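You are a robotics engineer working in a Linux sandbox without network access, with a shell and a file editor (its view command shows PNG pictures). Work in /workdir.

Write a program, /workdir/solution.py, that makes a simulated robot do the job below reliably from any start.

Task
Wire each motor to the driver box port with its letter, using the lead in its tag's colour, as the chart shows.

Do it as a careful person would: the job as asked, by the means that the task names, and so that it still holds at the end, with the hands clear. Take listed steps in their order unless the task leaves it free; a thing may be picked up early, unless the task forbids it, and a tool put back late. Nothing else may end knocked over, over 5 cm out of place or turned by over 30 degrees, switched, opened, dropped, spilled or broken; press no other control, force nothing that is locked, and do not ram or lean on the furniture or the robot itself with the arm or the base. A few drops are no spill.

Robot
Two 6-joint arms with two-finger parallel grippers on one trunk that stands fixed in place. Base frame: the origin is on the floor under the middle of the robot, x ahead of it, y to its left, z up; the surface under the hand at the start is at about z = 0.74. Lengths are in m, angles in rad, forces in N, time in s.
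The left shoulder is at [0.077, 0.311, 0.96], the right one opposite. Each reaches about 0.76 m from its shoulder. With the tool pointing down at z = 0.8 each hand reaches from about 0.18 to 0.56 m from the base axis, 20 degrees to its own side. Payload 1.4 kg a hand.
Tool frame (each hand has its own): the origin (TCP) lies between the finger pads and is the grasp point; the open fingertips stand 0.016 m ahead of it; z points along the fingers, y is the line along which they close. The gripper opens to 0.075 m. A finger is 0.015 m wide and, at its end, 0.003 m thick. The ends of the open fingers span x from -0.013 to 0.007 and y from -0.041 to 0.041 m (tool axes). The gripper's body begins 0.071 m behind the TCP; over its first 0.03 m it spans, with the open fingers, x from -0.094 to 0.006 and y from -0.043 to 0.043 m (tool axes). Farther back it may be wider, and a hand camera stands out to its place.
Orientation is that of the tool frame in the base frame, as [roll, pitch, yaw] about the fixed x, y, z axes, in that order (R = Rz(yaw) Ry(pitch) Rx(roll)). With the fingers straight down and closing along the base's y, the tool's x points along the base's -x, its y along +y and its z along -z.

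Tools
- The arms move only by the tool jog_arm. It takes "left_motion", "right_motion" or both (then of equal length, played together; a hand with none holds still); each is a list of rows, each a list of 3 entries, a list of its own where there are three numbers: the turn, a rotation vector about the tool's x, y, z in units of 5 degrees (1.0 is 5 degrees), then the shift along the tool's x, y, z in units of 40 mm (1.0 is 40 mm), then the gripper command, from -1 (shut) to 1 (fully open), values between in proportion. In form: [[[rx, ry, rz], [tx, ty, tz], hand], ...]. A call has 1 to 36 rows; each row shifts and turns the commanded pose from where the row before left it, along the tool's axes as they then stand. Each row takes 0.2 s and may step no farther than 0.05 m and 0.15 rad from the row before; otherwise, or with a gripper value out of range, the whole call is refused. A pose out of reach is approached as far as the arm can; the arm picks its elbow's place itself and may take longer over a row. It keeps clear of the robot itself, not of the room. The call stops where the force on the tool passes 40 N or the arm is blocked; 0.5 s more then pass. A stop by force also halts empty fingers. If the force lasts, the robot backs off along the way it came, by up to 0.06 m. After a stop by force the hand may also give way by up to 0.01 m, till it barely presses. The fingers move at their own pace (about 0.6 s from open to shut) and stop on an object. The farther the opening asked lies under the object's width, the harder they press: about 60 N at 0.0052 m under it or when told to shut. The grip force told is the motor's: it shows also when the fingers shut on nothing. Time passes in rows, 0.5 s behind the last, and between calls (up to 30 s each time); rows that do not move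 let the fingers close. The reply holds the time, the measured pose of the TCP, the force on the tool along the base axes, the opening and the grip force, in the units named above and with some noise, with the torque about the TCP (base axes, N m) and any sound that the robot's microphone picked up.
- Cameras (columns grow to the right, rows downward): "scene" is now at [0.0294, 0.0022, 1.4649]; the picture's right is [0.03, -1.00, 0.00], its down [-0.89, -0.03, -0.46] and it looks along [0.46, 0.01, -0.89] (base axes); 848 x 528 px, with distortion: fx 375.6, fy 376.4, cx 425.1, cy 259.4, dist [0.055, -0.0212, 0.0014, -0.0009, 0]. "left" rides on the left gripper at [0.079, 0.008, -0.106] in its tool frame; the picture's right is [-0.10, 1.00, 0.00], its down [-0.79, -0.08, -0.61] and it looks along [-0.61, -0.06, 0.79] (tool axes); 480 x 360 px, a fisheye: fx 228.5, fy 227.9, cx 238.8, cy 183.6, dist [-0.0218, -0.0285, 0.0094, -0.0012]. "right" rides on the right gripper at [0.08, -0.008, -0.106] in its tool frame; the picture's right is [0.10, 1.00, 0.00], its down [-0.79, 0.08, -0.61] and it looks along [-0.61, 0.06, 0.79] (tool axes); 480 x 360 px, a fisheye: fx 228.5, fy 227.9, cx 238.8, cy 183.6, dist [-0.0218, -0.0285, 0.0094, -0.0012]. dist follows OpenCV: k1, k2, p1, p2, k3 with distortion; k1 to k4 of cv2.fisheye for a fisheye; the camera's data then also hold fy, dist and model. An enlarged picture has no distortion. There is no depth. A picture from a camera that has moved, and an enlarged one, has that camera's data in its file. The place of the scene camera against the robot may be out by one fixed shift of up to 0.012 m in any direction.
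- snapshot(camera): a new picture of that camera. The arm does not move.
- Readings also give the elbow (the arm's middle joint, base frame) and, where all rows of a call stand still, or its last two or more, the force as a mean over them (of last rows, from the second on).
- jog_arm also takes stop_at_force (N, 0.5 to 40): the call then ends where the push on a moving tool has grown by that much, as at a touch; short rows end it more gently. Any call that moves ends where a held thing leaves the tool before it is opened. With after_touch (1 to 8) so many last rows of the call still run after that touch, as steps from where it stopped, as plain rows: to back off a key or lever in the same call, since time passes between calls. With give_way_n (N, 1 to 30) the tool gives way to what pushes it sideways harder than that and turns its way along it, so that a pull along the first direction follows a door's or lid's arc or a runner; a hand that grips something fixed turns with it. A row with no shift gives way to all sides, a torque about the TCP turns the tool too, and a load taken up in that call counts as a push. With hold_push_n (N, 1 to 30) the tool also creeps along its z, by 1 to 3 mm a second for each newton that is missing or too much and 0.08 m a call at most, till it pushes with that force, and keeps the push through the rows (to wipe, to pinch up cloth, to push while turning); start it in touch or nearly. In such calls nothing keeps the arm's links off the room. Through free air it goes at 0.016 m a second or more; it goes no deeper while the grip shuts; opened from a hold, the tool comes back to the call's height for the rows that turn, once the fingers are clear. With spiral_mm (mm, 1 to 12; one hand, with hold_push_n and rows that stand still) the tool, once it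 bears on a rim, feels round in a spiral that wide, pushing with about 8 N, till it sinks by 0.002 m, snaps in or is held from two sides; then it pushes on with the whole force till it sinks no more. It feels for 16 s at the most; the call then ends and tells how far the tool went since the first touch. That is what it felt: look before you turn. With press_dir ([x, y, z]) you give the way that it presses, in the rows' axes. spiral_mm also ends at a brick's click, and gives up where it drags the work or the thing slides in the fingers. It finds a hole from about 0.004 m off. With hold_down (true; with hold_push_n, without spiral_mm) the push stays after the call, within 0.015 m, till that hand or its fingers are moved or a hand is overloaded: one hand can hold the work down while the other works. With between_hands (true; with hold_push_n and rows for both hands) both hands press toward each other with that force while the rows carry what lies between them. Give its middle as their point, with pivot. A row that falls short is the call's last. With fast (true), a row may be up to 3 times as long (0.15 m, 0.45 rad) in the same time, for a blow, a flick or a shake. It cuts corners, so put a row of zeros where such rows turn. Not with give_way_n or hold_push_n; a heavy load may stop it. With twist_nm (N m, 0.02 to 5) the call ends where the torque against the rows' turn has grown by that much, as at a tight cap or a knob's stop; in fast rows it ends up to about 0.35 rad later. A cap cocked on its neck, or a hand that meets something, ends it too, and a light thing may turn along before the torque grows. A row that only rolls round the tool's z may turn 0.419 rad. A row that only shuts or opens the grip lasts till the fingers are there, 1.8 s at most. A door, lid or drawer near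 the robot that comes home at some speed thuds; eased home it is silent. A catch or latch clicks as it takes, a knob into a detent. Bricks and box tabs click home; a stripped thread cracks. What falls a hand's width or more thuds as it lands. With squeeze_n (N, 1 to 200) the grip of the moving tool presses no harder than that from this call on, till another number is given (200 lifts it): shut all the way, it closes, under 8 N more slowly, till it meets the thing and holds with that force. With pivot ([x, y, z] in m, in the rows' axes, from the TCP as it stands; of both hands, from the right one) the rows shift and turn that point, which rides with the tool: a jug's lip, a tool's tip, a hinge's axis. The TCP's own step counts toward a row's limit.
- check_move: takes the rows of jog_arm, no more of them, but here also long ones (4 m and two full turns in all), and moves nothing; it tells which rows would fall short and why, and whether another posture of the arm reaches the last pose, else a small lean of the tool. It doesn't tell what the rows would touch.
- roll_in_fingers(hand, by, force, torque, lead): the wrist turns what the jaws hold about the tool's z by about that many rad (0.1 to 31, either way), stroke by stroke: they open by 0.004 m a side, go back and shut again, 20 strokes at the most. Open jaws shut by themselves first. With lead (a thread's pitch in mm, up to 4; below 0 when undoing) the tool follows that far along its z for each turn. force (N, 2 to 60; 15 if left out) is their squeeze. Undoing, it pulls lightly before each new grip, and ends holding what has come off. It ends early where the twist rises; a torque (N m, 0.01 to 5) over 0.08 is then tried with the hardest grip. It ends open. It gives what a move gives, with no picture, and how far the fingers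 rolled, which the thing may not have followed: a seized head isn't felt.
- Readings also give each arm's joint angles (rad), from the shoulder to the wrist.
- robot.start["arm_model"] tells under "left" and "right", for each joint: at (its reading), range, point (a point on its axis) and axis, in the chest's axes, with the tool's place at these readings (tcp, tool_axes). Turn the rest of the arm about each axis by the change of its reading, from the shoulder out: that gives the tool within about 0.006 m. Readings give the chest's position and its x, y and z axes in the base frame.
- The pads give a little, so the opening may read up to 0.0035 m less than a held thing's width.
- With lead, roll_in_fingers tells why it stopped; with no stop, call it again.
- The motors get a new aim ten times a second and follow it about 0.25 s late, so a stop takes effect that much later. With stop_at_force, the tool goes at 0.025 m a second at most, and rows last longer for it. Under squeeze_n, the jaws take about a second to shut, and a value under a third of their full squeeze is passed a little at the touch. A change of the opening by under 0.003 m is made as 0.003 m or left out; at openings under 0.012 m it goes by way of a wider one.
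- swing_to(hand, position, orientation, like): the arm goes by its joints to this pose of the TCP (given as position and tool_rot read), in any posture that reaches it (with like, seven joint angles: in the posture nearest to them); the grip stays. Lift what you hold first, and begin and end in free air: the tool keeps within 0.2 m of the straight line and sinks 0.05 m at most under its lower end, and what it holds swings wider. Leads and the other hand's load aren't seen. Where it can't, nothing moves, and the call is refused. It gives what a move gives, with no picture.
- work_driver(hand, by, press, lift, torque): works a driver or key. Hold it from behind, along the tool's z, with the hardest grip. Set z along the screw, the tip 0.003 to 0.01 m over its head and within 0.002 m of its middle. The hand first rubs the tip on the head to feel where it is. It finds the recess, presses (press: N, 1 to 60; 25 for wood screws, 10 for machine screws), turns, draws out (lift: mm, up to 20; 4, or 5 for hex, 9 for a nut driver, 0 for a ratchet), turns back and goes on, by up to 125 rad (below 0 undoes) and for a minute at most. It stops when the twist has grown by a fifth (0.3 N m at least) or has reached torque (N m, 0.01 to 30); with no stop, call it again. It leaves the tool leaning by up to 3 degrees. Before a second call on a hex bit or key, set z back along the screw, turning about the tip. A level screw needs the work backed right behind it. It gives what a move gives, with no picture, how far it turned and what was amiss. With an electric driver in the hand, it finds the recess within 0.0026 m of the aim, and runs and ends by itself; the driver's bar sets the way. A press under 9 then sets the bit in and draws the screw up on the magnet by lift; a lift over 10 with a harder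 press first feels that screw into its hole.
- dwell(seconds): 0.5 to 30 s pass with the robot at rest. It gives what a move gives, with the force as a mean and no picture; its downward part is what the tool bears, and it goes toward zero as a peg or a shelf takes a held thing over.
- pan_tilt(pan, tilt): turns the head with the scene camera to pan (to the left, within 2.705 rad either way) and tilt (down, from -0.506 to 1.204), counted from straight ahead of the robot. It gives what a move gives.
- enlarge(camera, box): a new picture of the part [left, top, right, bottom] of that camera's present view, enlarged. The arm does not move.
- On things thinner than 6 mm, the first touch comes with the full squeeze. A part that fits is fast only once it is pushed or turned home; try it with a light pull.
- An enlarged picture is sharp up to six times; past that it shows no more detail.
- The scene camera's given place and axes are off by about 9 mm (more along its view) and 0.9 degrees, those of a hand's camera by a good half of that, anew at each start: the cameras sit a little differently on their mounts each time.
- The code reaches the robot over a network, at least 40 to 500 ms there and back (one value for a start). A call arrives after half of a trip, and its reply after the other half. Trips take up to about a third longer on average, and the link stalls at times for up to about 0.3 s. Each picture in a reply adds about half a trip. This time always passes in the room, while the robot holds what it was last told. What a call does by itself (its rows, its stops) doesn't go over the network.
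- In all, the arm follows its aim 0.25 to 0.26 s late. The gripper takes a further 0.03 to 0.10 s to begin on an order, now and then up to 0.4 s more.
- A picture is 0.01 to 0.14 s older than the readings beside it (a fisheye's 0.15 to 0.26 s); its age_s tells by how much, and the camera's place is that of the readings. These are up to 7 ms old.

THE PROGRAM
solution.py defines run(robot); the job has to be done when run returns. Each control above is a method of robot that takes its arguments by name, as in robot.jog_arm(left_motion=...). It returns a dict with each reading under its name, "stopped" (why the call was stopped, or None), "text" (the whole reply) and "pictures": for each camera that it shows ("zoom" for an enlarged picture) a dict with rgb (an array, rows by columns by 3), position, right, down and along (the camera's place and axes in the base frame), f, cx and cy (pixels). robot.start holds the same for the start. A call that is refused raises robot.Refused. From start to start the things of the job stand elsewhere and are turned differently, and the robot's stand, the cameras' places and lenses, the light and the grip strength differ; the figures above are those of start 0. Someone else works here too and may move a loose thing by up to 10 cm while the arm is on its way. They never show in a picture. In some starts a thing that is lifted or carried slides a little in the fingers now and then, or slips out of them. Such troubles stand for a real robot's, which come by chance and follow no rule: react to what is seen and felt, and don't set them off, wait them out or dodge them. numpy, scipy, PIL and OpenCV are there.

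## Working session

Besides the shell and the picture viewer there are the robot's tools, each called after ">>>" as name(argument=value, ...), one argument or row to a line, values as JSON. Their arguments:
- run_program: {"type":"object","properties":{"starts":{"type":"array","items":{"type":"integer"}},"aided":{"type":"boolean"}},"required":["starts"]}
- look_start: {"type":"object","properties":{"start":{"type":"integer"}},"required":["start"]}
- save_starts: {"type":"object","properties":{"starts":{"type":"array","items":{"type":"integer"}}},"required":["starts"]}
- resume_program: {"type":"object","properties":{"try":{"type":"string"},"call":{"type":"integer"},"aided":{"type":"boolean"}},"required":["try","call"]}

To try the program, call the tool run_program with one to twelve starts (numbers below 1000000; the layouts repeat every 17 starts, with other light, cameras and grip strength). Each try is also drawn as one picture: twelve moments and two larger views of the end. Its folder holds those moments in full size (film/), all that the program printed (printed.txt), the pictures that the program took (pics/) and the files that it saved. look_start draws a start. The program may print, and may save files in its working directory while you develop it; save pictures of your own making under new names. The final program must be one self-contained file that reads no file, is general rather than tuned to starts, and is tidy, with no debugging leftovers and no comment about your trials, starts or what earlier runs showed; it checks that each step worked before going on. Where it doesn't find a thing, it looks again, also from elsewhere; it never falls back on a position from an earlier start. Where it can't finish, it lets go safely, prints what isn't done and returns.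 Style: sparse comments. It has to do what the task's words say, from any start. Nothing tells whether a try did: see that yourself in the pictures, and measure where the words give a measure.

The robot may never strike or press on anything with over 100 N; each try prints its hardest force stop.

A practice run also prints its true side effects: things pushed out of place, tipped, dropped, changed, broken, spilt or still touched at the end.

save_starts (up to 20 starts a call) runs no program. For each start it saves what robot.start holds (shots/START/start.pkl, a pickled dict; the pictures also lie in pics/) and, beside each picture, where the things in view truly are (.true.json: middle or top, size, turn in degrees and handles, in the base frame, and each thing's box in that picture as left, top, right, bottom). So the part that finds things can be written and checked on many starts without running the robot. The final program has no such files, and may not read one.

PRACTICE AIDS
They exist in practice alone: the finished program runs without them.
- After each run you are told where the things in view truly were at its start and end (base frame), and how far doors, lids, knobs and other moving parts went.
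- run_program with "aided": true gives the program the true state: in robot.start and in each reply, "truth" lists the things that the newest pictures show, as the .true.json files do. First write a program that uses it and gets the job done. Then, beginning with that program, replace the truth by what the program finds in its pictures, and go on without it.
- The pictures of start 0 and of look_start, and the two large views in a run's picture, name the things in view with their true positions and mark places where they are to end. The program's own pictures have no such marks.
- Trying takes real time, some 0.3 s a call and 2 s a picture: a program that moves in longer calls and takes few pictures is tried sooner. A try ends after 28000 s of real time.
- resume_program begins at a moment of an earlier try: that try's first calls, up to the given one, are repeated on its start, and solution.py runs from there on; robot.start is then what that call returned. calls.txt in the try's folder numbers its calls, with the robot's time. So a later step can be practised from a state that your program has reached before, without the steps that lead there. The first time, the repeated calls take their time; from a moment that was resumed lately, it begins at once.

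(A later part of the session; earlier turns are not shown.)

```bash
cd /workdir && sed -n 1,420p solution.py
```

```text
"""Wires each motor to the driver box port with its letter, using the lead in its tag's colour."""
import copy
import itertools
from collections import namedtuple
from contextlib import suppress

import cv2
import numpy as np
from scipy.ndimage import gaussian_filter1d
from scipy.sparse.csgraph import connected_components
from scipy.spatial import ConvexHull, cKDTree
from scipy.spatial.transform import Rotation


MM = 0.001
UP = np.array([0.0, 0.0, 1.0])
GREY = 120.0
COLOURS = ("red", "yellow", "green", "blue")


def pose(rot=None, at=(0, 0, 0)):
    out = np.eye(4)
    out[:3, :3] = np.eye(3) if rot is None else rot
    out[:3, 3] = at
    return out


def inverse(frame):
    return pose(frame[:3, :3].T, -frame[:3, :3].T @ frame[:3, 3])


def apply(frame, points):
    return np.asarray(points, float) @ frame[:3, :3].T + frame[:3, 3]


def turn(vector):
    return Rotation.from_rotvec(vector).as_matrix()


def turn_of(rot):
    return Rotation.from_matrix(rot).as_rotvec()


def flat(x, y, z, yaw):
    return pose(turn([0, 0, yaw]), (x, y, z))


def heading(frame):
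    return float(np.arctan2(frame[1, 0], frame[0, 0]))


def wrap(angle):
    return (angle + np.pi) % (2 * np.pi) - np.pi


def norm(vectors):
    return np.linalg.norm(vectors, axis=-1)


def unit(vectors):
    vectors = np.asarray(vectors, float)
    return vectors / np.maximum(norm(vectors), 1e-12)[..., None]


def grid(*axes):
    return np.stack(np.meshgrid(*axes, indexing="ij"), -1).reshape(-1, len(axes))


def camera_pose(picture):
    axes = np.array([picture["right"], picture["down"], picture["along"]], float).T
    return pose(Rotation.from_matrix(axes).as_matrix(), picture["position"])


def balanced(rgb):
    """Scales the channels so that the room's greys come out neutral and the table near GREY."""
    pixels = rgb[::4, ::4].reshape(-1, 3)
    pixels = pixels[pixels.mean(1) > 0.55 * np.percentile(pixels.mean(1), 80)] + 1
    cast = np.median(pixels / pixels.mean(1, keepdims=True), 0)
    return rgb * (GREY / np.clip(np.median(pixels.mean(1)), 70, 160) / cast).astype(np.float32)


class View:
    """A picture together with its camera's pose in some frame."""

    def __init__(self, picture, camera=None):
        self.rgb = balanced(np.asarray(picture["rgb"], np.float32))
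        self.camera = camera_pose(picture) if camera is None else camera
        self.focal = np.array([picture["f"], picture.get("fy", picture["f"])], float)
        self.centre = np.array([picture["cx"], picture["cy"]], float) - 0.5
        self.model = picture.get("model")
        self.dist = np.array(picture.get("dist", np.zeros(5)), float)
        self.size = np.array(self.rgb.shape[1::-1])
        self.blocked = np.zeros(self.rgb.shape[:2], np.float32)
        self.layers = {}

    @property
    def eye(self):
        return self.camera[:3, 3]

    def project(self, points):
        local = (np.asarray(points, float) - self.eye) @ self.camera[:3, :3]
        k = self.dist
        if self.model == "fisheye":
            radius = np.maximum(norm(local[..., :2]), 1e-9)
            angle = np.minimum(np.arctan2(radius, local[..., 2]), 1.7)
            a2 = angle * angle
            bent = angle * (1 + a2 * (k[0] + a2 * (k[1] + a2 * (k[2] + a2 * k[3]))))
            return local[..., :2] * (bent / radius)[..., None] * self.focal + self.centre
        xy = local[..., :2] / np.maximum(local[..., 2:], 1e-4)
        if self.model == "radial":
            x, y = xy[..., 0], xy[..., 1]
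            r2 = np.minimum(x * x + y * y, 3.0)
            gain = 1 + r2 * (k[0] + r2 * (k[1] + r2 * k[4]))
            xy = np.stack([x * gain + 2 * k[2] * x * y + k[3] * (r2 + 2 * x * x),
                           y * gain + 2 * k[3] * x * y + k[2] * (r2 + 2 * y * y)], -1)
        return xy * self.focal + self.centre

    def rays(self, pixels):
        xy = ((np.asarray(pixels, float) - self.centre) / self.focal).reshape(-1, 1, 2)
        if self.model == "fisheye":
            xy = cv2.fisheye.undistortPoints(xy, np.eye(3), self.dist)
        elif self.model == "radial":
            xy = cv2.undistortPoints(xy, np.eye(3), self.dist)
        return unit(np.c_[xy[:, 0], np.ones(len(xy))] @ self.camera[:3, :3].T)

    def sees(self, pixels, margin=3):
        inside = np.all((pixels >= margin) & (pixels <= self.size - 1 - margin), -1)
        if self.model == "fisheye":
            inside &= norm((pixels - self.centre) / self.focal) < 0.98
        return inside & (sample(self.blocked, pixels) < 0.01)

    def layer(self, name):
        """'white' is high on pale things only; a colour's name gives that colour's strength."""
        if name not in self.layers:
            if name == "grey":
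                self.layers[name] = self.rgb.mean(2)
            elif name == "white":
                self.layers[name] = cv2.GaussianBlur(self.rgb, (0, 0), 0.5).min(2)
            else:
                self.layers[name] = colour_strength(self.rgb, name)
        return self.layers[name]

    def tint(self, colour):
        """From 0 to 1: how surely each pixel has this colour."""
        if (colour,) not in self.layers:
            smooth = cv2.GaussianBlur(self.rgb, (0, 0), 0.7)
            self.layers[colour,] = np.clip((colour_strength(smooth, colour) / (smooth.max(2) + 20) - 0.14) / 0.16, 0, 1)
        return self.layers[colour,]

    def only(self, colour):
        """This view with whatever has another lead's colour blocked."""
        view = copy.copy(self)
        others = np.max([self.tint(other) for other in COLOURS if other != colour], 0) > 0.5
        view.blocked = np.maximum(self.blocked, cv2.dilate(others.astype(np.float32), np.ones((3, 3))))
        return view

    def slope(self, name, blur):
        blur = max(blur, 1.0)
        smooth = cv2.GaussianBlur(self.layer(name), (0, 0), blur)
        slope = np.dstack([cv2.Sobel(smooth, cv2.CV_32F, 1, 0), cv2.Sobel(smooth, cv2.CV_32F, 0, 1)]) * blur / 3
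        return slope * (self.blocked < 0.01)[..., None]


def sample(image, pixels):
    pixels = np.clip(np.asarray(pixels, np.float32), -1e4, 1e4)
    listed = pixels.reshape(-1, 2)
    count = len(listed)
    padded = np.pad(listed, ((0, 512 - count % 512), (0, 0))).reshape(-1, 512, 2)
    values = cv2.remap(image, padded, None, cv2.INTER_LINEAR, borderMode=cv2.BORDER_REPLICATE)
    return values.reshape((-1,) + image.shape[2:])[:count].reshape(pixels.shape[:-1] + image.shape[2:])


def colour_strength(rgb, colour):
    red, green, blue = np.moveaxis(rgb, -1, 0)
    if colour == "red":
        return red - np.maximum(green, blue) - np.maximum(green - blue, 0)
    if colour == "yellow":
        return np.minimum(red, 1.2 * green) - blue
    if colour == "green":
        return green - np.maximum(red, blue)
    return blue - 0.5 * (red + green)


class Edges:
    """Points on a model's edges, each with its tangent and the direction of its darker side."""

    def __init__(self, rows):
        self.rows = np.asarray(rows, float).reshape(-1, 4, 3)
        self.points, self.along, self.dark, self.facing = np.moveaxis(self.rows, 1, 0)

    @staticmethod
    def join(parts):
        return Edges(np.concatenate([part.rows for part in parts]))

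    def pick(self, chosen):
        return Edges(self.rows[chosen])


def line_edges(start, end, dark, facing=(0, 0, 0), pitch=2 * MM, trim=0.8 * MM):
    start, end = np.asarray(start, float), np.asarray(end, float)
    length = norm(end - start) - 2 * trim
    count = max(1, int(round(length / pitch))) if length > 0 else 0
    along = unit(end - start)
    return Edges([[start + along * (trim + length * (i + 0.5) / count), along, dark, facing] for i in range(count)])


def polygon_edges(corners, facing, dark_inside=True, **spacing):
    corners, facing = np.asarray(corners, float), np.asarray(facing, float)
    following = np.roll(corners, -1, 0)
    side = np.sign(np.cross(corners, following).sum(0) @ facing) * (1 if dark_inside else -1)
    return Edges.join([line_edges(a, b, side * np.cross(facing, unit(b - a)), facing, **spacing)
                       for a, b in zip(corners, following)])


def ring_edges(centre, axis, radius, count):
    """A circle that is darker outside."""
    first = unit(np.cross(axis, (0.3, 1, 0.2)))
    outward = Rotation.from_rotvec(np.outer(np.arange(count) * 2 * np.pi / count, axis)).apply(first)
    return Edges([[centre + radius * out, np.cross(axis, out), out, axis] for out in outward])


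def outline_edges(low, high, rounding, eye, dark_inside=False, **spacing):
    """The silhouette of a rounded box as seen from eye."""
    bounds = np.array([np.add(low, rounding), np.subtract(high, rounding)])
    parts = []
    for axis in range(3):
        a, b = (axis + 1) % 3, (axis + 2) % 3
        for i, j in ((0, 0), (0, 1), (1, 0), (1, 1)):
            start, corner = bounds[0].copy(), np.zeros(3)
            start[[a, b]] = bounds[i, a], bounds[j, b]
            corner[[a, b]] = 2 * i - 1, 2 * j - 1
            shown = corner * (eye - start) > rounding
            if shown[a] == shown[b]:
                continue
            end = start.copy()
            end[axis] = bounds[1, axis]
            out = unit(np.cross(end - start, eye - start))
            out *= np.sign(out @ corner)
            dark = -out if dark_inside else out
            parts.append(line_edges(start + rounding * out, end + rounding * out, dark, **spacing))
    return Edges.join(parts) if parts else Edges([])


def ray_hits(boxes, origins, rays, slack=0.0):
    """For each ray and box (low, high): after how many of its lengths the ray enters the box, or infinity."""
    boxes, origins = np.asarray(boxes), np.asarray(origins)[..., None, :]
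    rays = np.where(np.abs(rays) < 1e-9, 1e-9, rays)[:, None]
    near, far = (boxes[:, 0] + slack - origins) / rays, (boxes[:, 1] - slack - origins) / rays
    enter, leave = np.minimum(near, far).max(2), np.maximum(near, far).min(2)
    return np.where((enter < leave) & (leave > 0), enter, np.inf)


def hidden_by(boxes, points, eye, slack=0.7 * MM):
    return np.any(ray_hits(boxes, points, eye - points, slack) < 1, 1)


class Trace:
    """A model's edges as they fall into one view."""

    def __init__(self, view, frame, edges, layer):
        rot = frame[:3, :3]
        points = apply(frame, edges.points)
        pixels = view.project(points)
        slope = np.stack([view.project(points + 1e-5 * axis) - pixels for axis in rot.T], -1) / 1e-5
        scale = np.linalg.norm(slope, axis=(1, 2)) / np.sqrt(2)
        along = np.einsum("nij,nj->ni", slope, edges.along)
        across = unit(along[:, ::-1] * (1, -1))
        darkward = np.einsum("ni,nij,nj->n", across, slope, edges.dark) / np.maximum(scale, 1e-9)
        across *= np.sign(darkward)[:, None]
        frontal = np.einsum("ni,ni->n", edges.facing @ rot.T, unit(view.eye - points))
        keep = view.sees(pixels) & (np.abs(darkward) > 0.28) & (norm(along) > 0.25 * scale)
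        keep &= (frontal > 0.2) | ~edges.facing.any(1)
        self.image = view.layer(layer)
        self.points, self.pixels, self.scale = edges.points[keep], pixels[keep], scale[keep]
        self.along, self.across = along[keep], across[keep]
        shift = np.einsum("ni,nij->nj", self.across, slope[keep])
        self.jacobian = np.c_[shift, np.cross(self.points, shift)]

    def search(self, coarseness):
        """For each point: how far off the picture's edge lies, its contrast, and the step (pixels)."""
        step = np.maximum(0.2 * MM * self.scale, 0.4) * coarseness
        offsets = np.arange(-13, 14)
        run = unit(self.along) * np.maximum(0.4 * MM * norm(self.along), 0.6)[:, None]
        spots = (self.pixels[:, None, None] + (step[:, None] * offsets)[:, :, None, None] * self.across[:, None, None]
                 + np.arange(-2, 3)[:, None] * run[:, None, None])
        profile = sample(self.image, spots).mean(2)
        fall = -gaussian_filter1d(profile, 1.6, axis=1, order=1, mode="nearest") * 4.0
        peaks = (fall[:, 1:-1] >= fall[:, :-2]) & (fall[:, 1:-1] > fall[:, 2:])
        favour = np.exp(-0.5 * (offsets[1:-1] / 5.5) ** 2) * (np.abs(offsets[1:-1]) <= 10)
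        best = np.argmax(np.sqrt(np.maximum(fall[:, 1:-1], 0)) * peaks * favour, 1) + 1
        rows = np.arange(len(best))
        before, top, after = fall[rows, best - 1], fall[rows, best], fall[rows, best + 1]
        fraction = np.clip(0.5 * (after - before) / np.maximum(2 * top - before - after, 1e-6), -0.5, 0.5)
        return (offsets[best] + fraction) * step, np.where(best > 2, np.maximum(top, 0), 0), step


class Fit:
    """A pose, with the share and the number of edge points that bear it out; for a plug also its colours' match."""

    def __init__(self, frame, share, support):
        self.frame, self.share, self.support = frame, share, support
        self.votes = self.agreement = 0.0


def fit_model(view, model, frame, leeway, stages=(3, 2, 1.4, 1, 1)):
    """Refines a model's pose on its edges.

    model(eye) lists (edges, layer); leeway is the doubt about frame, along and about its own axes.
    """
    prior = np.diag(np.asarray(leeway, float) ** -2.0)
    first, share, support = frame, 0.0, 0
    for coarseness in stages:
        parts = model(apply(inverse(frame), view.eye))
        traces = [Trace(view, frame, edges, layer) for edges, layer in parts if len(edges.rows)]
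        traces = [trace for trace in traces if len(trace.points)]
        if not traces:
            return Fit(frame, 0.0, 0)
        offset, strength, step = np.concatenate([trace.search(coarseness) for trace in traces], 1)
        jacobian = np.concatenate([trace.jacobian for trace in traces]) / step[:, None]
        offset = offset / step
        trust = np.clip(strength / 14 - 0.3, 0, 1)
        gone = inverse(first) @ frame
        gone = np.r_[gone[:3, 3], turn_of(gone[:3, :3])]
        change = np.zeros(6)
        for width in (8, 5, 3.5, 2.5, 2.5):
            miss = offset - jacobian @ change
            weight = trust * np.maximum(1 - (miss / width) ** 2, 0) ** 2
            normal = jacobian.T @ (jacobian * weight[:, None]) + prior
            change = np.linalg.solve(normal, jacobian.T @ (weight * offset) - prior @ gone)
        frame = frame @ pose(turn(change[3:]), change[:3])
        agreed = (np.abs(offset - jacobian @ change) < 1.5) & (trust > 0.2)
        share, support = float(agreed.mean()), int(agreed.sum())
    return Fit(frame, share, support)


def turned_about(point, vector):
    return pose(at=point) @ pose(turn(vector)) @ pose(at=-np.asarray(point))


def slide_model(view, edges, layer, frame, reach):
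    """Turns the model about the camera to where its edges meet the most contrast; returns votes and pose."""
    trace = Trace(view, frame, edges, layer)
    if not len(trace.points):
        return 0.0, frame
    scale, middle = float(np.median(trace.scale)), trace.pixels.mean(0)
    stride = max(1.3, 0.6 * MM * scale)
    span = np.arange(-round(reach * scale / stride), round(reach * scale / stride) + 1) * stride
    shifts, thin = grid(span, span), slice(None, None, 1 + len(trace.points) // 250)
    slope = sample(view.slope(layer, stride), trace.pixels[thin] + shifts[:, None])
    votes = np.tanh(-np.einsum("snk,nk->sn", slope, trace.across[thin]) / 15).mean(1)
    before, after = view.rays([middle, middle + shifts[np.argmax(votes)]])
    return float(votes.max()), turned_about(view.eye, np.cross(before, after)) @ frame


def best_shift(view, parts, frame, shifts, blur):
    """Of the shifts (in the view's frame), the one at which the model's edges meet the most contrast."""
    votes = np.zeros(len(shifts))
    for edges, layer in parts:
        trace = Trace(view, frame, edges, layer)
        if len(trace.points):
            thin = slice(None, None, 1 + len(trace.points) // 120)
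            pixels = view.project(apply(frame, trace.points[thin]) + shifts[:, None])
            slope = sample(view.slope(layer, blur * float(np.median(trace.scale))), pixels)
            votes += np.tanh(-np.einsum("snk,nk->sn", slope, trace.across[thin]) / 15).sum(1) * thin.step
    return pose(at=shifts[np.argmax(votes)]) @ frame


# Rig frame: the origin is on the table under the middle of the row of ports, x points into the box.
PORT_Y = np.array([57, 19, -19, -57]) * MM
MOTOR_Y = np.array([220, 142, -142, -220]) * MM
SOCKET_Z = 36 * MM
BOX = np.array([(1.2, -85.3, 1.5), (79.5, 85.3, 75.2)]) * MM
SOCKET_BLOCK = np.array([(0, -14.1, 24.2), (13.1, 14.1, 47.9)]) * MM
MOTOR_BODY = np.array([(12.6, -21, 0), (54, 21, 57)]) * MM
MOTOR_PLATE = np.array([(0.3, -36, 0), (60.4, 36, 3.25)]) * MM
MOTOR_SHAFT = np.array([(30, -3, 57), (36, 3, 81)]) * MM
TAG_Z = 49 * MM
LABEL_STROKES = np.array([48.4, 31.1, 19.4, 9.8, 2.7, -4.45, -13.35, -19.85, -29.55]) * MM
FRONT = np.array([-1.0, 0.0, 0.0])

# Outlines of the letters, in hundredths of their height.
GLYPHS = {
    "X": [(-25, 100), (-6, 100), (-1, 65), (4, 100), (24, 100), (15, 53), (26, 0), (6, 0), (-1, 38), (-8, 0),
          (-27, 0), (-17, 53)],
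    "Y": [(-26, 100), (-7, 100), (-1, 65), (5, 100), (25, 100), (8, 32), (8, 0), (-10, 0), (-10, 32)],
    "Z": [(-21, 100), (21, 100), (21, 84), (-3, 18), (20, 18), (20, 0), (-23, 0), (-23, 18), (-1, 82), (-21, 82)],
    "E": [(-21, 100), (20, 100), (20, 82), (-1, 82), (-1, 61), (19, 61), (19, 42), (-1, 42), (-1, 19), (21, 19),
          (21, 0), (-21, 0)],
}

# Plug frame: the origin is the middle of the body, x points along the nose.
PLUG_BODY = np.array([(-13, -8, -6.5), (13, 8, 6.5)]) * MM
PLUG_NOSE = np.array([(13, -5.8, -2.65), (21, 5.8, 2.65)]) * MM
PLUG_CONE = np.array([(-21, -2.8, -2.8), (-13, 2.8, 2.8)]) * MM
PLUG_TAIL = np.array([(-30, -1.6, -1.6), (-21, 1.6, 1.6)]) * MM
CABLE_RADIUS = 2 * MM

# Tool frame: the corner of the fingers that comes lowest when the tool leans forward.
APEX = np.array([6, 0, 15]) * MM
FULL_OPENING = 0.075


def at_y(box, y):
    return box + (0, y, 0)


RIG_SOLIDS = np.array([BOX] + [at_y(part, y) for y in MOTOR_Y for part in (SOCKET_BLOCK, MOTOR_BODY, MOTOR_SHAFT)])


def upright_rectangle(x, y, z, half_width, half_height):
    return [(x, y + a * half_width, z + b * half_height) for a, b in ((-1, -1), (1, -1), (1, 1), (-1, 1))]


def level_rectangle(near, far, y, half_width, z):
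    return [(near, y - half_width, z), (far, y - half_width, z), (far, y + half_width, z), (near, y + half_width, z)]


def vent_slots():
    return [level_rectangle(40.1 * MM, 70.65 * MM, (59.3 - 8.86 * i) * MM, 2.1 * MM, BOX[1, 2]) for i in range(14)]
```

>>> run_program(
  starts=[408,409,410,411,412,413,414,415,416,417,418,419],
)

```text
start 408: the program ran to its end; ended at 406 s after 382 calls; force stops 0; side effects: none; picture: runs/034_start408/film.png
truly, at the start (base frame, m): red lead middle [0.499, -0.289, 0.743]; red plug middle [0.603, -0.268, 0.746], turned -101.0 degrees; red plug middle [0.591, -0.327, 0.746], turned -101.0 degrees; yellow lead middle [0.294, 0.44, 0.743]; yellow plug middle [0.398, 0.441, 0.746], turned -106.0 degrees; yellow plug middle [0.381, 0.383, 0.746], turned -106.0 degrees; green lead middle [0.346, -0.424, 0.743]; green plug middle [0.449, -0.434, 0.746], turned -79.0 degrees; green plug middle [0.437, -0.376, 0.746], turned -79.0 degrees; blue lead middle [0.473, 0.343, 0.743]; blue plug middle [0.576, 0.326, 0.746], turned -116.0 degrees
truly, at the end (base frame, m): red lead middle [0.362, 0.116, 0.758]; red plug middle [0.447, 0.22, 0.776], turned -90.0 degrees; red plug middle [0.447, 0.019, 0.776], turned -91.0 degrees; yellow lead middle [0.35, 0.098, 0.759]; yellow plug middle [0.447, 0.142, 0.776], turned -90.0 degrees; yellow plug middle [0.447, 0.057, 0.776], turned -90.0 degrees; green lead middle [0.35, -0.099, 0.759]; green plug middle [0.447, -0.142, 0.776], turned -90.0 degrees; green plug middle [0.447, -0.057, 0.776], turned -90.0 degrees; blue lead middle [0.362, -0.119, 0.759]; blue plug middle [0.447, -0.22, 0.776], turned -91.0 degrees; blue plug middle [0.447, -0.019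, 0.776], turned -90.0 degrees

start 409: the program ran to its end; ended at 368 s after 343 calls; force stops 0; side effects: none; picture: runs/034_start409/film.png
truly, at the start (base frame, m): red lead middle [0.463, -0.404, 0.743]; red plug middle [0.54, -0.335, 0.746], turned -65.0 degrees; red plug middle [0.565, -0.389, 0.746], turned -65.0 degrees; yellow lead middle [0.264, 0.36, 0.742]; yellow plug middle [0.356, 0.408, 0.746], turned -79.0 degrees; yellow plug middle [0.367, 0.349, 0.746], turned -79.0 degrees; green lead middle [0.306, -0.51, 0.743]; green plug middle [0.409, -0.5, 0.746], turned -68.0 degrees; green plug middle [0.386, -0.444, 0.747], turned -68.0 degrees; blue lead middle [0.46, 0.27, 0.743]; blue plug middle [0.564, 0.264, 0.746], turned -76.0 degrees; blue plug middle [0.55, 0.322, 0.746], turned -76.0 degrees
truly, at the end (base frame, m): red lead middle [0.362, 0.069, 0.759]; red plug middle [0.447, 0.17, 0.776], turned -90.0 degrees; red plug middle [0.447, -0.031, 0.776], turned -90.0 degrees; yellow lead middle [0.35, 0.049, 0.759]; yellow plug middle [0.446, 0.092, 0.776], turned -90.0 degrees; yellow plug middle [0.447, 0.007, 0.776], turned -90.0 degrees; green lead middle [0.35, -0.149, 0.758]; green plug middle [0.447, -0.192, 0.776], turned -90.0 degrees; green plug middle [0.446, -0.107, 0.776], turned -90.0 degrees; blue lead middle [0.362, -0.17, 0.759]; blue plug middle [0.447, -0.27, 0.776], turned -90.0 degrees; blue plug middle [0.447, -0.069, 0.776], turned -89.0 degrees

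start 410: the program ran to its end; ended at 521 s after 444 calls; force stops 0; side effects: none; picture: runs/034_start410/film.png
truly, at the start (base frame, m): red lead middle [0.566, -0.311, 0.743]; red plug middle [0.669, -0.287, 0.746], turned -127.0 degrees; red plug middle [0.632, -0.335, 0.746], turned -127.0 degrees; yellow lead middle [0.421, 0.391, 0.743]; yellow plug middle [0.522, 0.414, 0.746], turned -94.0 degrees; yellow plug middle [0.518, 0.354, 0.746], turned -94.0 degrees; green lead middle [0.365, -0.513, 0.743]; green plug middle [0.463, -0.478, 0.746], turned -53.0 degrees; green plug middle [0.427, -0.43, 0.746], turned -53.0 degrees; blue lead middle [0.398, 0.274, 0.743]; blue plug middle [0.497, 0.245, 0.746], turned -89.0 degrees; blue plug middle [0.497, 0.305, 0.746], turned -89.0 degrees
truly, at the end (base frame, m): red lead middle [0.367, 0.055, 0.759]; red plug middle [0.447, 0.17, 0.776], turned -90.0 degrees; red plug middle [0.447, -0.031, 0.776], turned -90.0 degrees; yellow lead middle [0.35, 0.049, 0.759]; yellow plug middle [0.447, 0.092, 0.776], turned -90.0 degrees; yellow plug middle [0.447, 0.007, 0.776], turned -90.0 degrees; green lead middle [0.35, -0.15, 0.759]; green plug middle [0.447, -0.192, 0.776], turned -90.0 degrees; green plug middle [0.447, -0.107, 0.776], turned -90.0 degrees; blue lead middle [0.362, -0.17, 0.759]; blue plug middle [0.447, -0.27, 0.776], turned -90.0 degrees; blue plug middle [0.447, -0.069, 0.776], turned -90.0 degrees

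start 411: the program ran to its end; ended at 406 s after 348 calls; force stops 0; side effects: none; picture: runs/034_start411/film.png
truly, at the start (base frame, m): red lead middle [0.491, -0.382, 0.743]; red plug middle [0.597, -0.38, 0.746], turned -109.0 degrees; red plug middle [0.577, -0.437, 0.746], turned -109.0 degrees; yellow lead middle [0.421, 0.331, 0.743]; yellow plug middle [0.517, 0.37, 0.746], turned -85.0 degrees; yellow plug middle [0.522, 0.31, 0.746], turned -85.0 degrees; green lead middle [0.406, -0.524, 0.743]; green plug middle [0.508, -0.537, 0.746], turned -81.0 degrees; green plug middle [0.498, -0.478, 0.746], turned -81.0 degrees; blue lead middle [0.562, 0.197, 0.743]; blue plug middle [0.623, 0.11, 0.746], turned -120.0 degrees; blue plug middle [0.654, 0.161, 0.746], turned -120.0 degrees
truly, at the end (base frame, m): red lead middle [0.412, 0.016, 0.759]; red plug middle [0.497, 0.12, 0.776], turned -90.0 degrees; red plug middle [0.497, -0.081, 0.776], turned -90.0 degrees; yellow lead middle [0.4, 0.0, 0.759]; yellow plug middle [0.497, 0.042, 0.776], turned -90.0 degrees; yellow plug middle [0.497, -0.043, 0.776], turned -90.0 degrees; green lead middle [0.4, -0.199, 0.759]; green plug middle [0.497, -0.242, 0.776], turned -90.0 degrees; green plug middle [0.497, -0.157, 0.776], turned -90.0 degrees; blue lead middle [0.413, -0.214, 0.759]; blue plug middle [0.497, -0.32, 0.776], turned -90.0 degrees; blue plug middle [0.497, -0.119, 0.776], turned -90.0 degrees

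start 412: the program ran to its end; ended at 387 s after 345 calls; force stops 0; side effects: none; picture: runs/034_start412/film.png
truly, at the start (base frame, m): red lead middle [0.578, -0.357, 0.743]; red plug middle [0.673, -0.317, 0.746], turned -84.0 degrees; red plug middle [0.68, -0.377, 0.746], turned -84.0 degrees; yellow lead middle [0.272, 0.385, 0.743]; yellow plug middle [0.372, 0.414, 0.746], turned -91.0 degrees; yellow plug middle [0.371, 0.354, 0.746], turned -91.0 degrees; green lead middle [0.404, -0.54, 0.743]; green plug middle [0.507, -0.535, 0.746], turned -70.0 degrees; green plug middle [0.487, -0.478, 0.746], turned -70.0 degrees; blue lead middle [0.43, 0.307, 0.743]; blue plug middle [0.536, 0.304, 0.746], turned -114.0 degrees; wiring chart middle [0.663, -0.057, 0.873], turned -91.0 degrees
truly, at the end (base frame, m): red lead middle [0.362, 0.069, 0.759]; red plug middle [0.447, 0.17, 0.776], turned -89.0 degrees; red plug middle [0.447, -0.031, 0.776], turned -91.0 degrees; yellow lead middle [0.35, 0.049, 0.759]; yellow plug middle [0.447, 0.092, 0.776], turned -90.0 degrees; yellow plug middle [0.447, 0.007, 0.776], turned -90.0 degrees; green lead middle [0.35, -0.149, 0.759]; green plug middle [0.447, -0.192, 0.776], turned -90.0 degrees; green plug middle [0.447, -0.107, 0.776], turned -90.0 degrees; blue lead middle [0.362, -0.172, 0.758]; blue plug middle [0.447, -0.27, 0.776], turned -90.0 degrees; blue plug middle [0.447, -0.069, 0.776], turned -90.0 degrees

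start 413: the program ran to its end; ended at 426 s after 369 calls; force stops 0; side effects: none; picture: runs/034_start413/film.png
truly, at the start (base frame, m): red lead middle [0.615, -0.292, 0.743]; red plug middle [0.72, -0.279, 0.746], turned -104.0 degrees; red plug middle [0.705, -0.337, 0.746], turned -104.0 degrees; yellow lead middle [0.446, 0.443, 0.743]; yellow plug middle [0.537, 0.492, 0.746], turned -79.0 degrees; yellow plug middle [0.549, 0.433, 0.746], turned -79.0 degrees; green lead middle [0.342, -0.455, 0.743]; green plug middle [0.443, -0.43, 0.746], turned -59.0 degrees; green plug middle [0.412, -0.379, 0.746], turned -59.0 degrees; blue lead middle [0.61, 0.38, 0.743]; blue plug middle [0.681, 0.306, 0.746], turned -121.0 degrees; blue plug middle [0.712, 0.358, 0.746], turned -121.0 degrees
truly, at the end (base frame, m): red lead middle [0.412, 0.115, 0.758]; red plug middle [0.497, 0.22, 0.776], turned -90.0 degrees; red plug middle [0.497, 0.019, 0.776], turned -90.0 degrees; yellow lead middle [0.4, 0.1, 0.759]; yellow plug middle [0.497, 0.142, 0.776], turned -90.0 degrees; yellow plug middle [0.497, 0.057, 0.776], turned -90.0 degrees; green lead middle [0.4, -0.099, 0.759]; green plug middle [0.497, -0.142, 0.776], turned -91.0 degrees; green plug middle [0.497, -0.057, 0.776], turned -90.0 degrees; blue lead middle [0.412, -0.12, 0.759]; blue plug middle [0.497, -0.22, 0.776], turned -91.0 degrees; blue plug middle [0.497, -0.019, 0.776], turned -90.0 degrees

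start 414: the program ran to its end; ended at 494 s after 407 calls; force stops 0; side effects: none; picture: runs/034_start414/film.png
truly, at the start (base frame, m): red lead middle [0.512, -0.297, 0.744]; red plug middle [0.609, -0.266, 0.746], turned -89.0 degrees; red plug middle [0.613, -0.318, 0.746], turned -85.0 degrees; yellow lead middle [0.446, 0.399, 0.743]; yellow plug middle [0.526, 0.465, 0.746], turned -68.0 degrees; yellow plug middle [0.549, 0.409, 0.746], turned -68.0 degrees; green lead middle [0.484, -0.358, 0.744]; green plug middle [0.556, -0.432, 0.746], turned -119.0 degrees; green plug middle [0.586, -0.379, 0.747], turned -118.0 degrees; blue lead middle [0.558, 0.284, 0.743]; blue plug middle [0.664, 0.265, 0.746], turned -75.0 degrees; blue plug middle [0.649, 0.322, 0.746], turned -75.0 degrees
truly, at the end (base frame, m): red lead middle [0.412, 0.119, 0.759]; red plug middle [0.497, 0.22, 0.776], turned -89.0 degrees; red plug middle [0.497, 0.019, 0.776], turned -90.0 degrees; yellow lead middle [0.4, 0.1, 0.759]; yellow plug middle [0.497, 0.142, 0.776], turned -90.0 degrees; yellow plug middle [0.497, 0.057, 0.776], turned -90.0 degrees; green lead middle [0.4, -0.099, 0.759]; green plug middle [0.497, -0.142, 0.776], turned -90.0 degrees; green plug middle [0.497, -0.057, 0.776], turned -90.0 degrees; blue lead middle [0.413, -0.114, 0.76]; blue plug middle [0.497, -0.22, 0.776], turned -90.0 degrees; blue plug middle [0.497, -0.019, 0.776], turned -90.0 degrees

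start 415: the program ran to its end; ended at 389 s after 350 calls; force stops 0; side effects: none; picture: runs/034_start415/film.png
truly, at the start (base frame, m): red lead middle [0.573, -0.321, 0.743]; red plug middle [0.676, -0.314, 0.746], turned -103.0 degrees; red plug middle [0.663, -0.373, 0.746], turned -103.0 degrees; yellow lead middle [0.412, 0.503, 0.743]; yellow plug middle [0.512, 0.474, 0.746], turned -123.0 degrees; yellow plug middle [0.479, 0.424, 0.746], turned -123.0 degrees; green lead middle [0.424, -0.5, 0.743]; green plug middle [0.524, -0.474, 0.746], turned -59.0 degrees; green plug middle [0.493, -0.423, 0.746], turned -59.0 degrees; blue lead middle [0.58, 0.343, 0.743]; blue plug middle [0.677, 0.308, 0.746], turned -93.0 degrees; blue plug middle [0.681, 0.368, 0.746], turned -93.0 degrees
truly, at the end (base frame, m): red lead middle [0.412, 0.119, 0.759]; red plug middle [0.497, 0.22, 0.776], turned -90.0 degrees; red plug middle [0.497, 0.019, 0.776], turned -90.0 degrees; yellow lead middle [0.4, 0.099, 0.759]; yellow plug middle [0.497, 0.142, 0.776], turned -90.0 degrees; yellow plug middle [0.497, 0.057, 0.776], turned -90.0 degrees; green lead middle [0.4, -0.1, 0.759]; green plug middle [0.497, -0.142, 0.776], turned -90.0 degrees; green plug middle [0.497, -0.057, 0.776], turned -90.0 degrees; blue lead middle [0.412, -0.12, 0.759]; blue plug middle [0.497, -0.22, 0.776], turned -90.0 degrees; blue plug middle [0.497, -0.019, 0.776], turned -89.0 degrees

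start 416: the program ran to its end; ended at 537 s after 384 calls; force stops 0; side effects: none; picture: runs/034_start416/film.png
truly, at the start (base frame, m): red lead middle [0.395, -0.217, 0.743]; red plug middle [0.493, -0.183, 0.746], turned -87.0 degrees; red plug middle [0.496, -0.243, 0.746], turned -87.0 degrees; yellow lead middle [0.443, 0.468, 0.743]; yellow plug middle [0.512, 0.545, 0.746], turned -59.0 degrees; yellow plug middle [0.544, 0.494, 0.746], turned -59.0 degrees; green lead middle [0.357, -0.35, 0.743]; green plug middle [0.452, -0.389, 0.746], turned -95.0 degrees; green plug middle [0.458, -0.329, 0.746], turned -95.0 degrees; blue lead middle [0.583, 0.383, 0.743]; blue plug middle [0.689, 0.382, 0.746], turned -69.0 degrees; blue plug middle [0.667, 0.438, 0.746], turned -69.0 degrees
truly, at the end (base frame, m): red lead middle [0.362, 0.219, 0.759]; red plug middle [0.447, 0.32, 0.776], turned -90.0 degrees; red plug middle [0.447, 0.119, 0.776], turned -91.0 degrees; yellow lead middle [0.35, 0.2, 0.759]; yellow plug middle [0.447, 0.242, 0.776], turned -90.0 degrees; yellow plug middle [0.447, 0.157, 0.776], turned -90.0 degrees; green lead middle [0.35, 0.0, 0.759]; green plug middle [0.447, -0.042, 0.776], turned -90.0 degrees; green plug middle [0.447, 0.043, 0.776], turned -90.0 degrees; blue lead middle [0.361, -0.016, 0.759]; blue plug middle [0.446, -0.12, 0.776], turned -92.0 degrees; blue plug middle [0.447, 0.081, 0.776], turned -90.0 degrees

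start 417: the program ran to its end; ended at 441 s after 349 calls; force stops 0; side effects: none; picture: runs/034_start417/film.png
truly, at the start (base frame, m): red lead middle [0.594, -0.165, 0.743]; red plug middle [0.686, -0.107, 0.746], turned -100.0 degrees; red plug middle [0.676, -0.166, 0.746], turned -100.0 degrees; yellow lead middle [0.316, 0.508, 0.742]; yellow plug middle [0.419, 0.515, 0.746], turned -104.0 degrees; yellow plug middle [0.405, 0.456, 0.746], turned -104.0 degrees; green lead middle [0.397, -0.348, 0.743]; green plug middle [0.5, -0.341, 0.746], turned -70.0 degrees; green plug middle [0.479, -0.285, 0.746], turned -70.0 degrees; blue lead middle [0.411, 0.404, 0.743]; blue plug middle [0.514, 0.403, 0.746], turned -74.0 degrees; blue plug middle [0.497, 0.461, 0.746], turned -74.0 degrees
truly, at the end (base frame, m): red lead middle [0.416, 0.208, 0.759]; red plug middle [0.497, 0.32, 0.776], turned -90.0 degrees; red plug middle [0.497, 0.119, 0.776], turned -92.0 degrees; yellow lead middle [0.399, 0.2, 0.759]; yellow plug middle [0.496, 0.242, 0.776], turned -90.0 degrees; yellow plug middle [0.496, 0.157, 0.776], turned -91.0 degrees; green lead middle [0.4, 0.001, 0.759]; green plug middle [0.497, -0.042, 0.776], turned -91.0 degrees; green plug middle [0.497, 0.043, 0.776], turned -90.0 degrees; blue lead middle [0.412, -0.021, 0.759]; blue plug middle [0.497, -0.12, 0.776], turned -90.0 degrees; blue plug middle [0.497, 0.08, 0.776], turned -88.0 degrees

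start 418: the program ran to its end; ended at 803 s after 523 calls; force stops 0; side effects: none; picture: runs/034_start418/film.png
truly, at the start (base frame, m): red lead middle [0.567, -0.348, 0.743]; red plug middle [0.663, -0.306, 0.746], turned -119.0 degrees; red plug middle [0.633, -0.358, 0.746], turned -119.0 degrees; yellow lead middle [0.41, 0.277, 0.743]; yellow plug middle [0.493, 0.341, 0.746], turned -70.0 degrees; yellow plug middle [0.514, 0.284, 0.746], turned -70.0 degrees; green lead middle [0.464, -0.456, 0.743]; green plug middle [0.522, -0.541, 0.746], turned -129.0 degrees; green plug middle [0.56, -0.494, 0.746], turned -129.0 degrees; blue lead middle [0.511, 0.161, 0.744]; blue plug middle [0.563, 0.072, 0.746], turned -88.0 degrees; blue plug middle [0.561, 0.132, 0.746], turned -88.0 degrees
truly, at the end (base frame, m): red lead middle [0.367, 0.006, 0.759]; red plug middle [0.447, 0.12, 0.776], turned -90.0 degrees; red plug middle [0.447, -0.08, 0.776], turned -93.0 degrees; yellow lead middle [0.349, 0.002, 0.759]; yellow plug middle [0.447, 0.042, 0.776], turned -90.0 degrees; yellow plug middle [0.446, -0.043, 0.776], turned -91.0 degrees; green lead middle [0.35, -0.201, 0.759]; green plug middle [0.447, -0.242, 0.776], turned -90.0 degrees; green plug middle [0.447, -0.157, 0.776], turned -90.0 degrees; blue lead middle [0.377, -0.199, 0.76]; blue plug middle [0.447, -0.32, 0.776], turned -90.0 degrees; blue plug middle [0.447, -0.119, 0.776], turned -90.0 degrees

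start 419: the program ran to its end; ended at 383 s after 351 calls; force stops 0; side effects: none; picture: runs/034_start419/film.png
truly, at the start (base frame, m): red lead middle [0.496, -0.357, 0.743]; red plug middle [0.578, -0.304, 0.746], turned -64.0 degrees; red plug middle [0.604, -0.358, 0.746], turned -64.0 degrees; yellow lead middle [0.351, 0.483, 0.743]; yellow plug middle [0.455, 0.479, 0.746], turned -109.0 degrees; yellow plug middle [0.436, 0.423, 0.746], turned -109.0 degrees; green lead middle [0.349, -0.415, 0.743]; green plug middle [0.444, -0.456, 0.746], turned -96.0 degrees; green plug middle [0.45, -0.396, 0.746], turned -96.0 degrees; blue lead middle [0.421, 0.322, 0.743]; blue plug middle [0.525, 0.316, 0.746], turned -76.0 degrees; blue plug middle [0.511, 0.375, 0.746], turned -76.0 degrees
truly, at the end (base frame, m): red lead middle [0.363, 0.124, 0.759]; red plug middle [0.447, 0.22, 0.776], turned -90.0 degrees; red plug middle [0.447, 0.019, 0.776], turned -91.0 degrees; yellow lead middle [0.35, 0.099, 0.759]; yellow plug middle [0.447, 0.142, 0.776], turned -90.0 degrees; yellow plug middle [0.447, 0.057, 0.776], turned -90.0 degrees; green lead middle [0.35, -0.1, 0.759]; green plug middle [0.447, -0.142, 0.776], turned -90.0 degrees; green plug middle [0.447, -0.057, 0.776], turned -90.0 degrees; blue lead middle [0.362, -0.12, 0.759]; blue plug middle [0.447, -0.22, 0.776], turned -90.0 degrees; blue plug middle [0.447, -0.019, 0.776], turned -90.0 degrees
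```

```bash
cd /workdir && for s in 408 409 410 411 412 413 414 415 416 417 418 419; do echo "== $s"; cat runs/034_start$s/printed.txt | head -20; done; cp solution.py tmp/final_034.py; cp -r src tmp/src_034
```

```text
== 408
== 409
== 410
== 411
== 412
== 413
== 414
== 415
== 416
== 417
== 418
== 419
```

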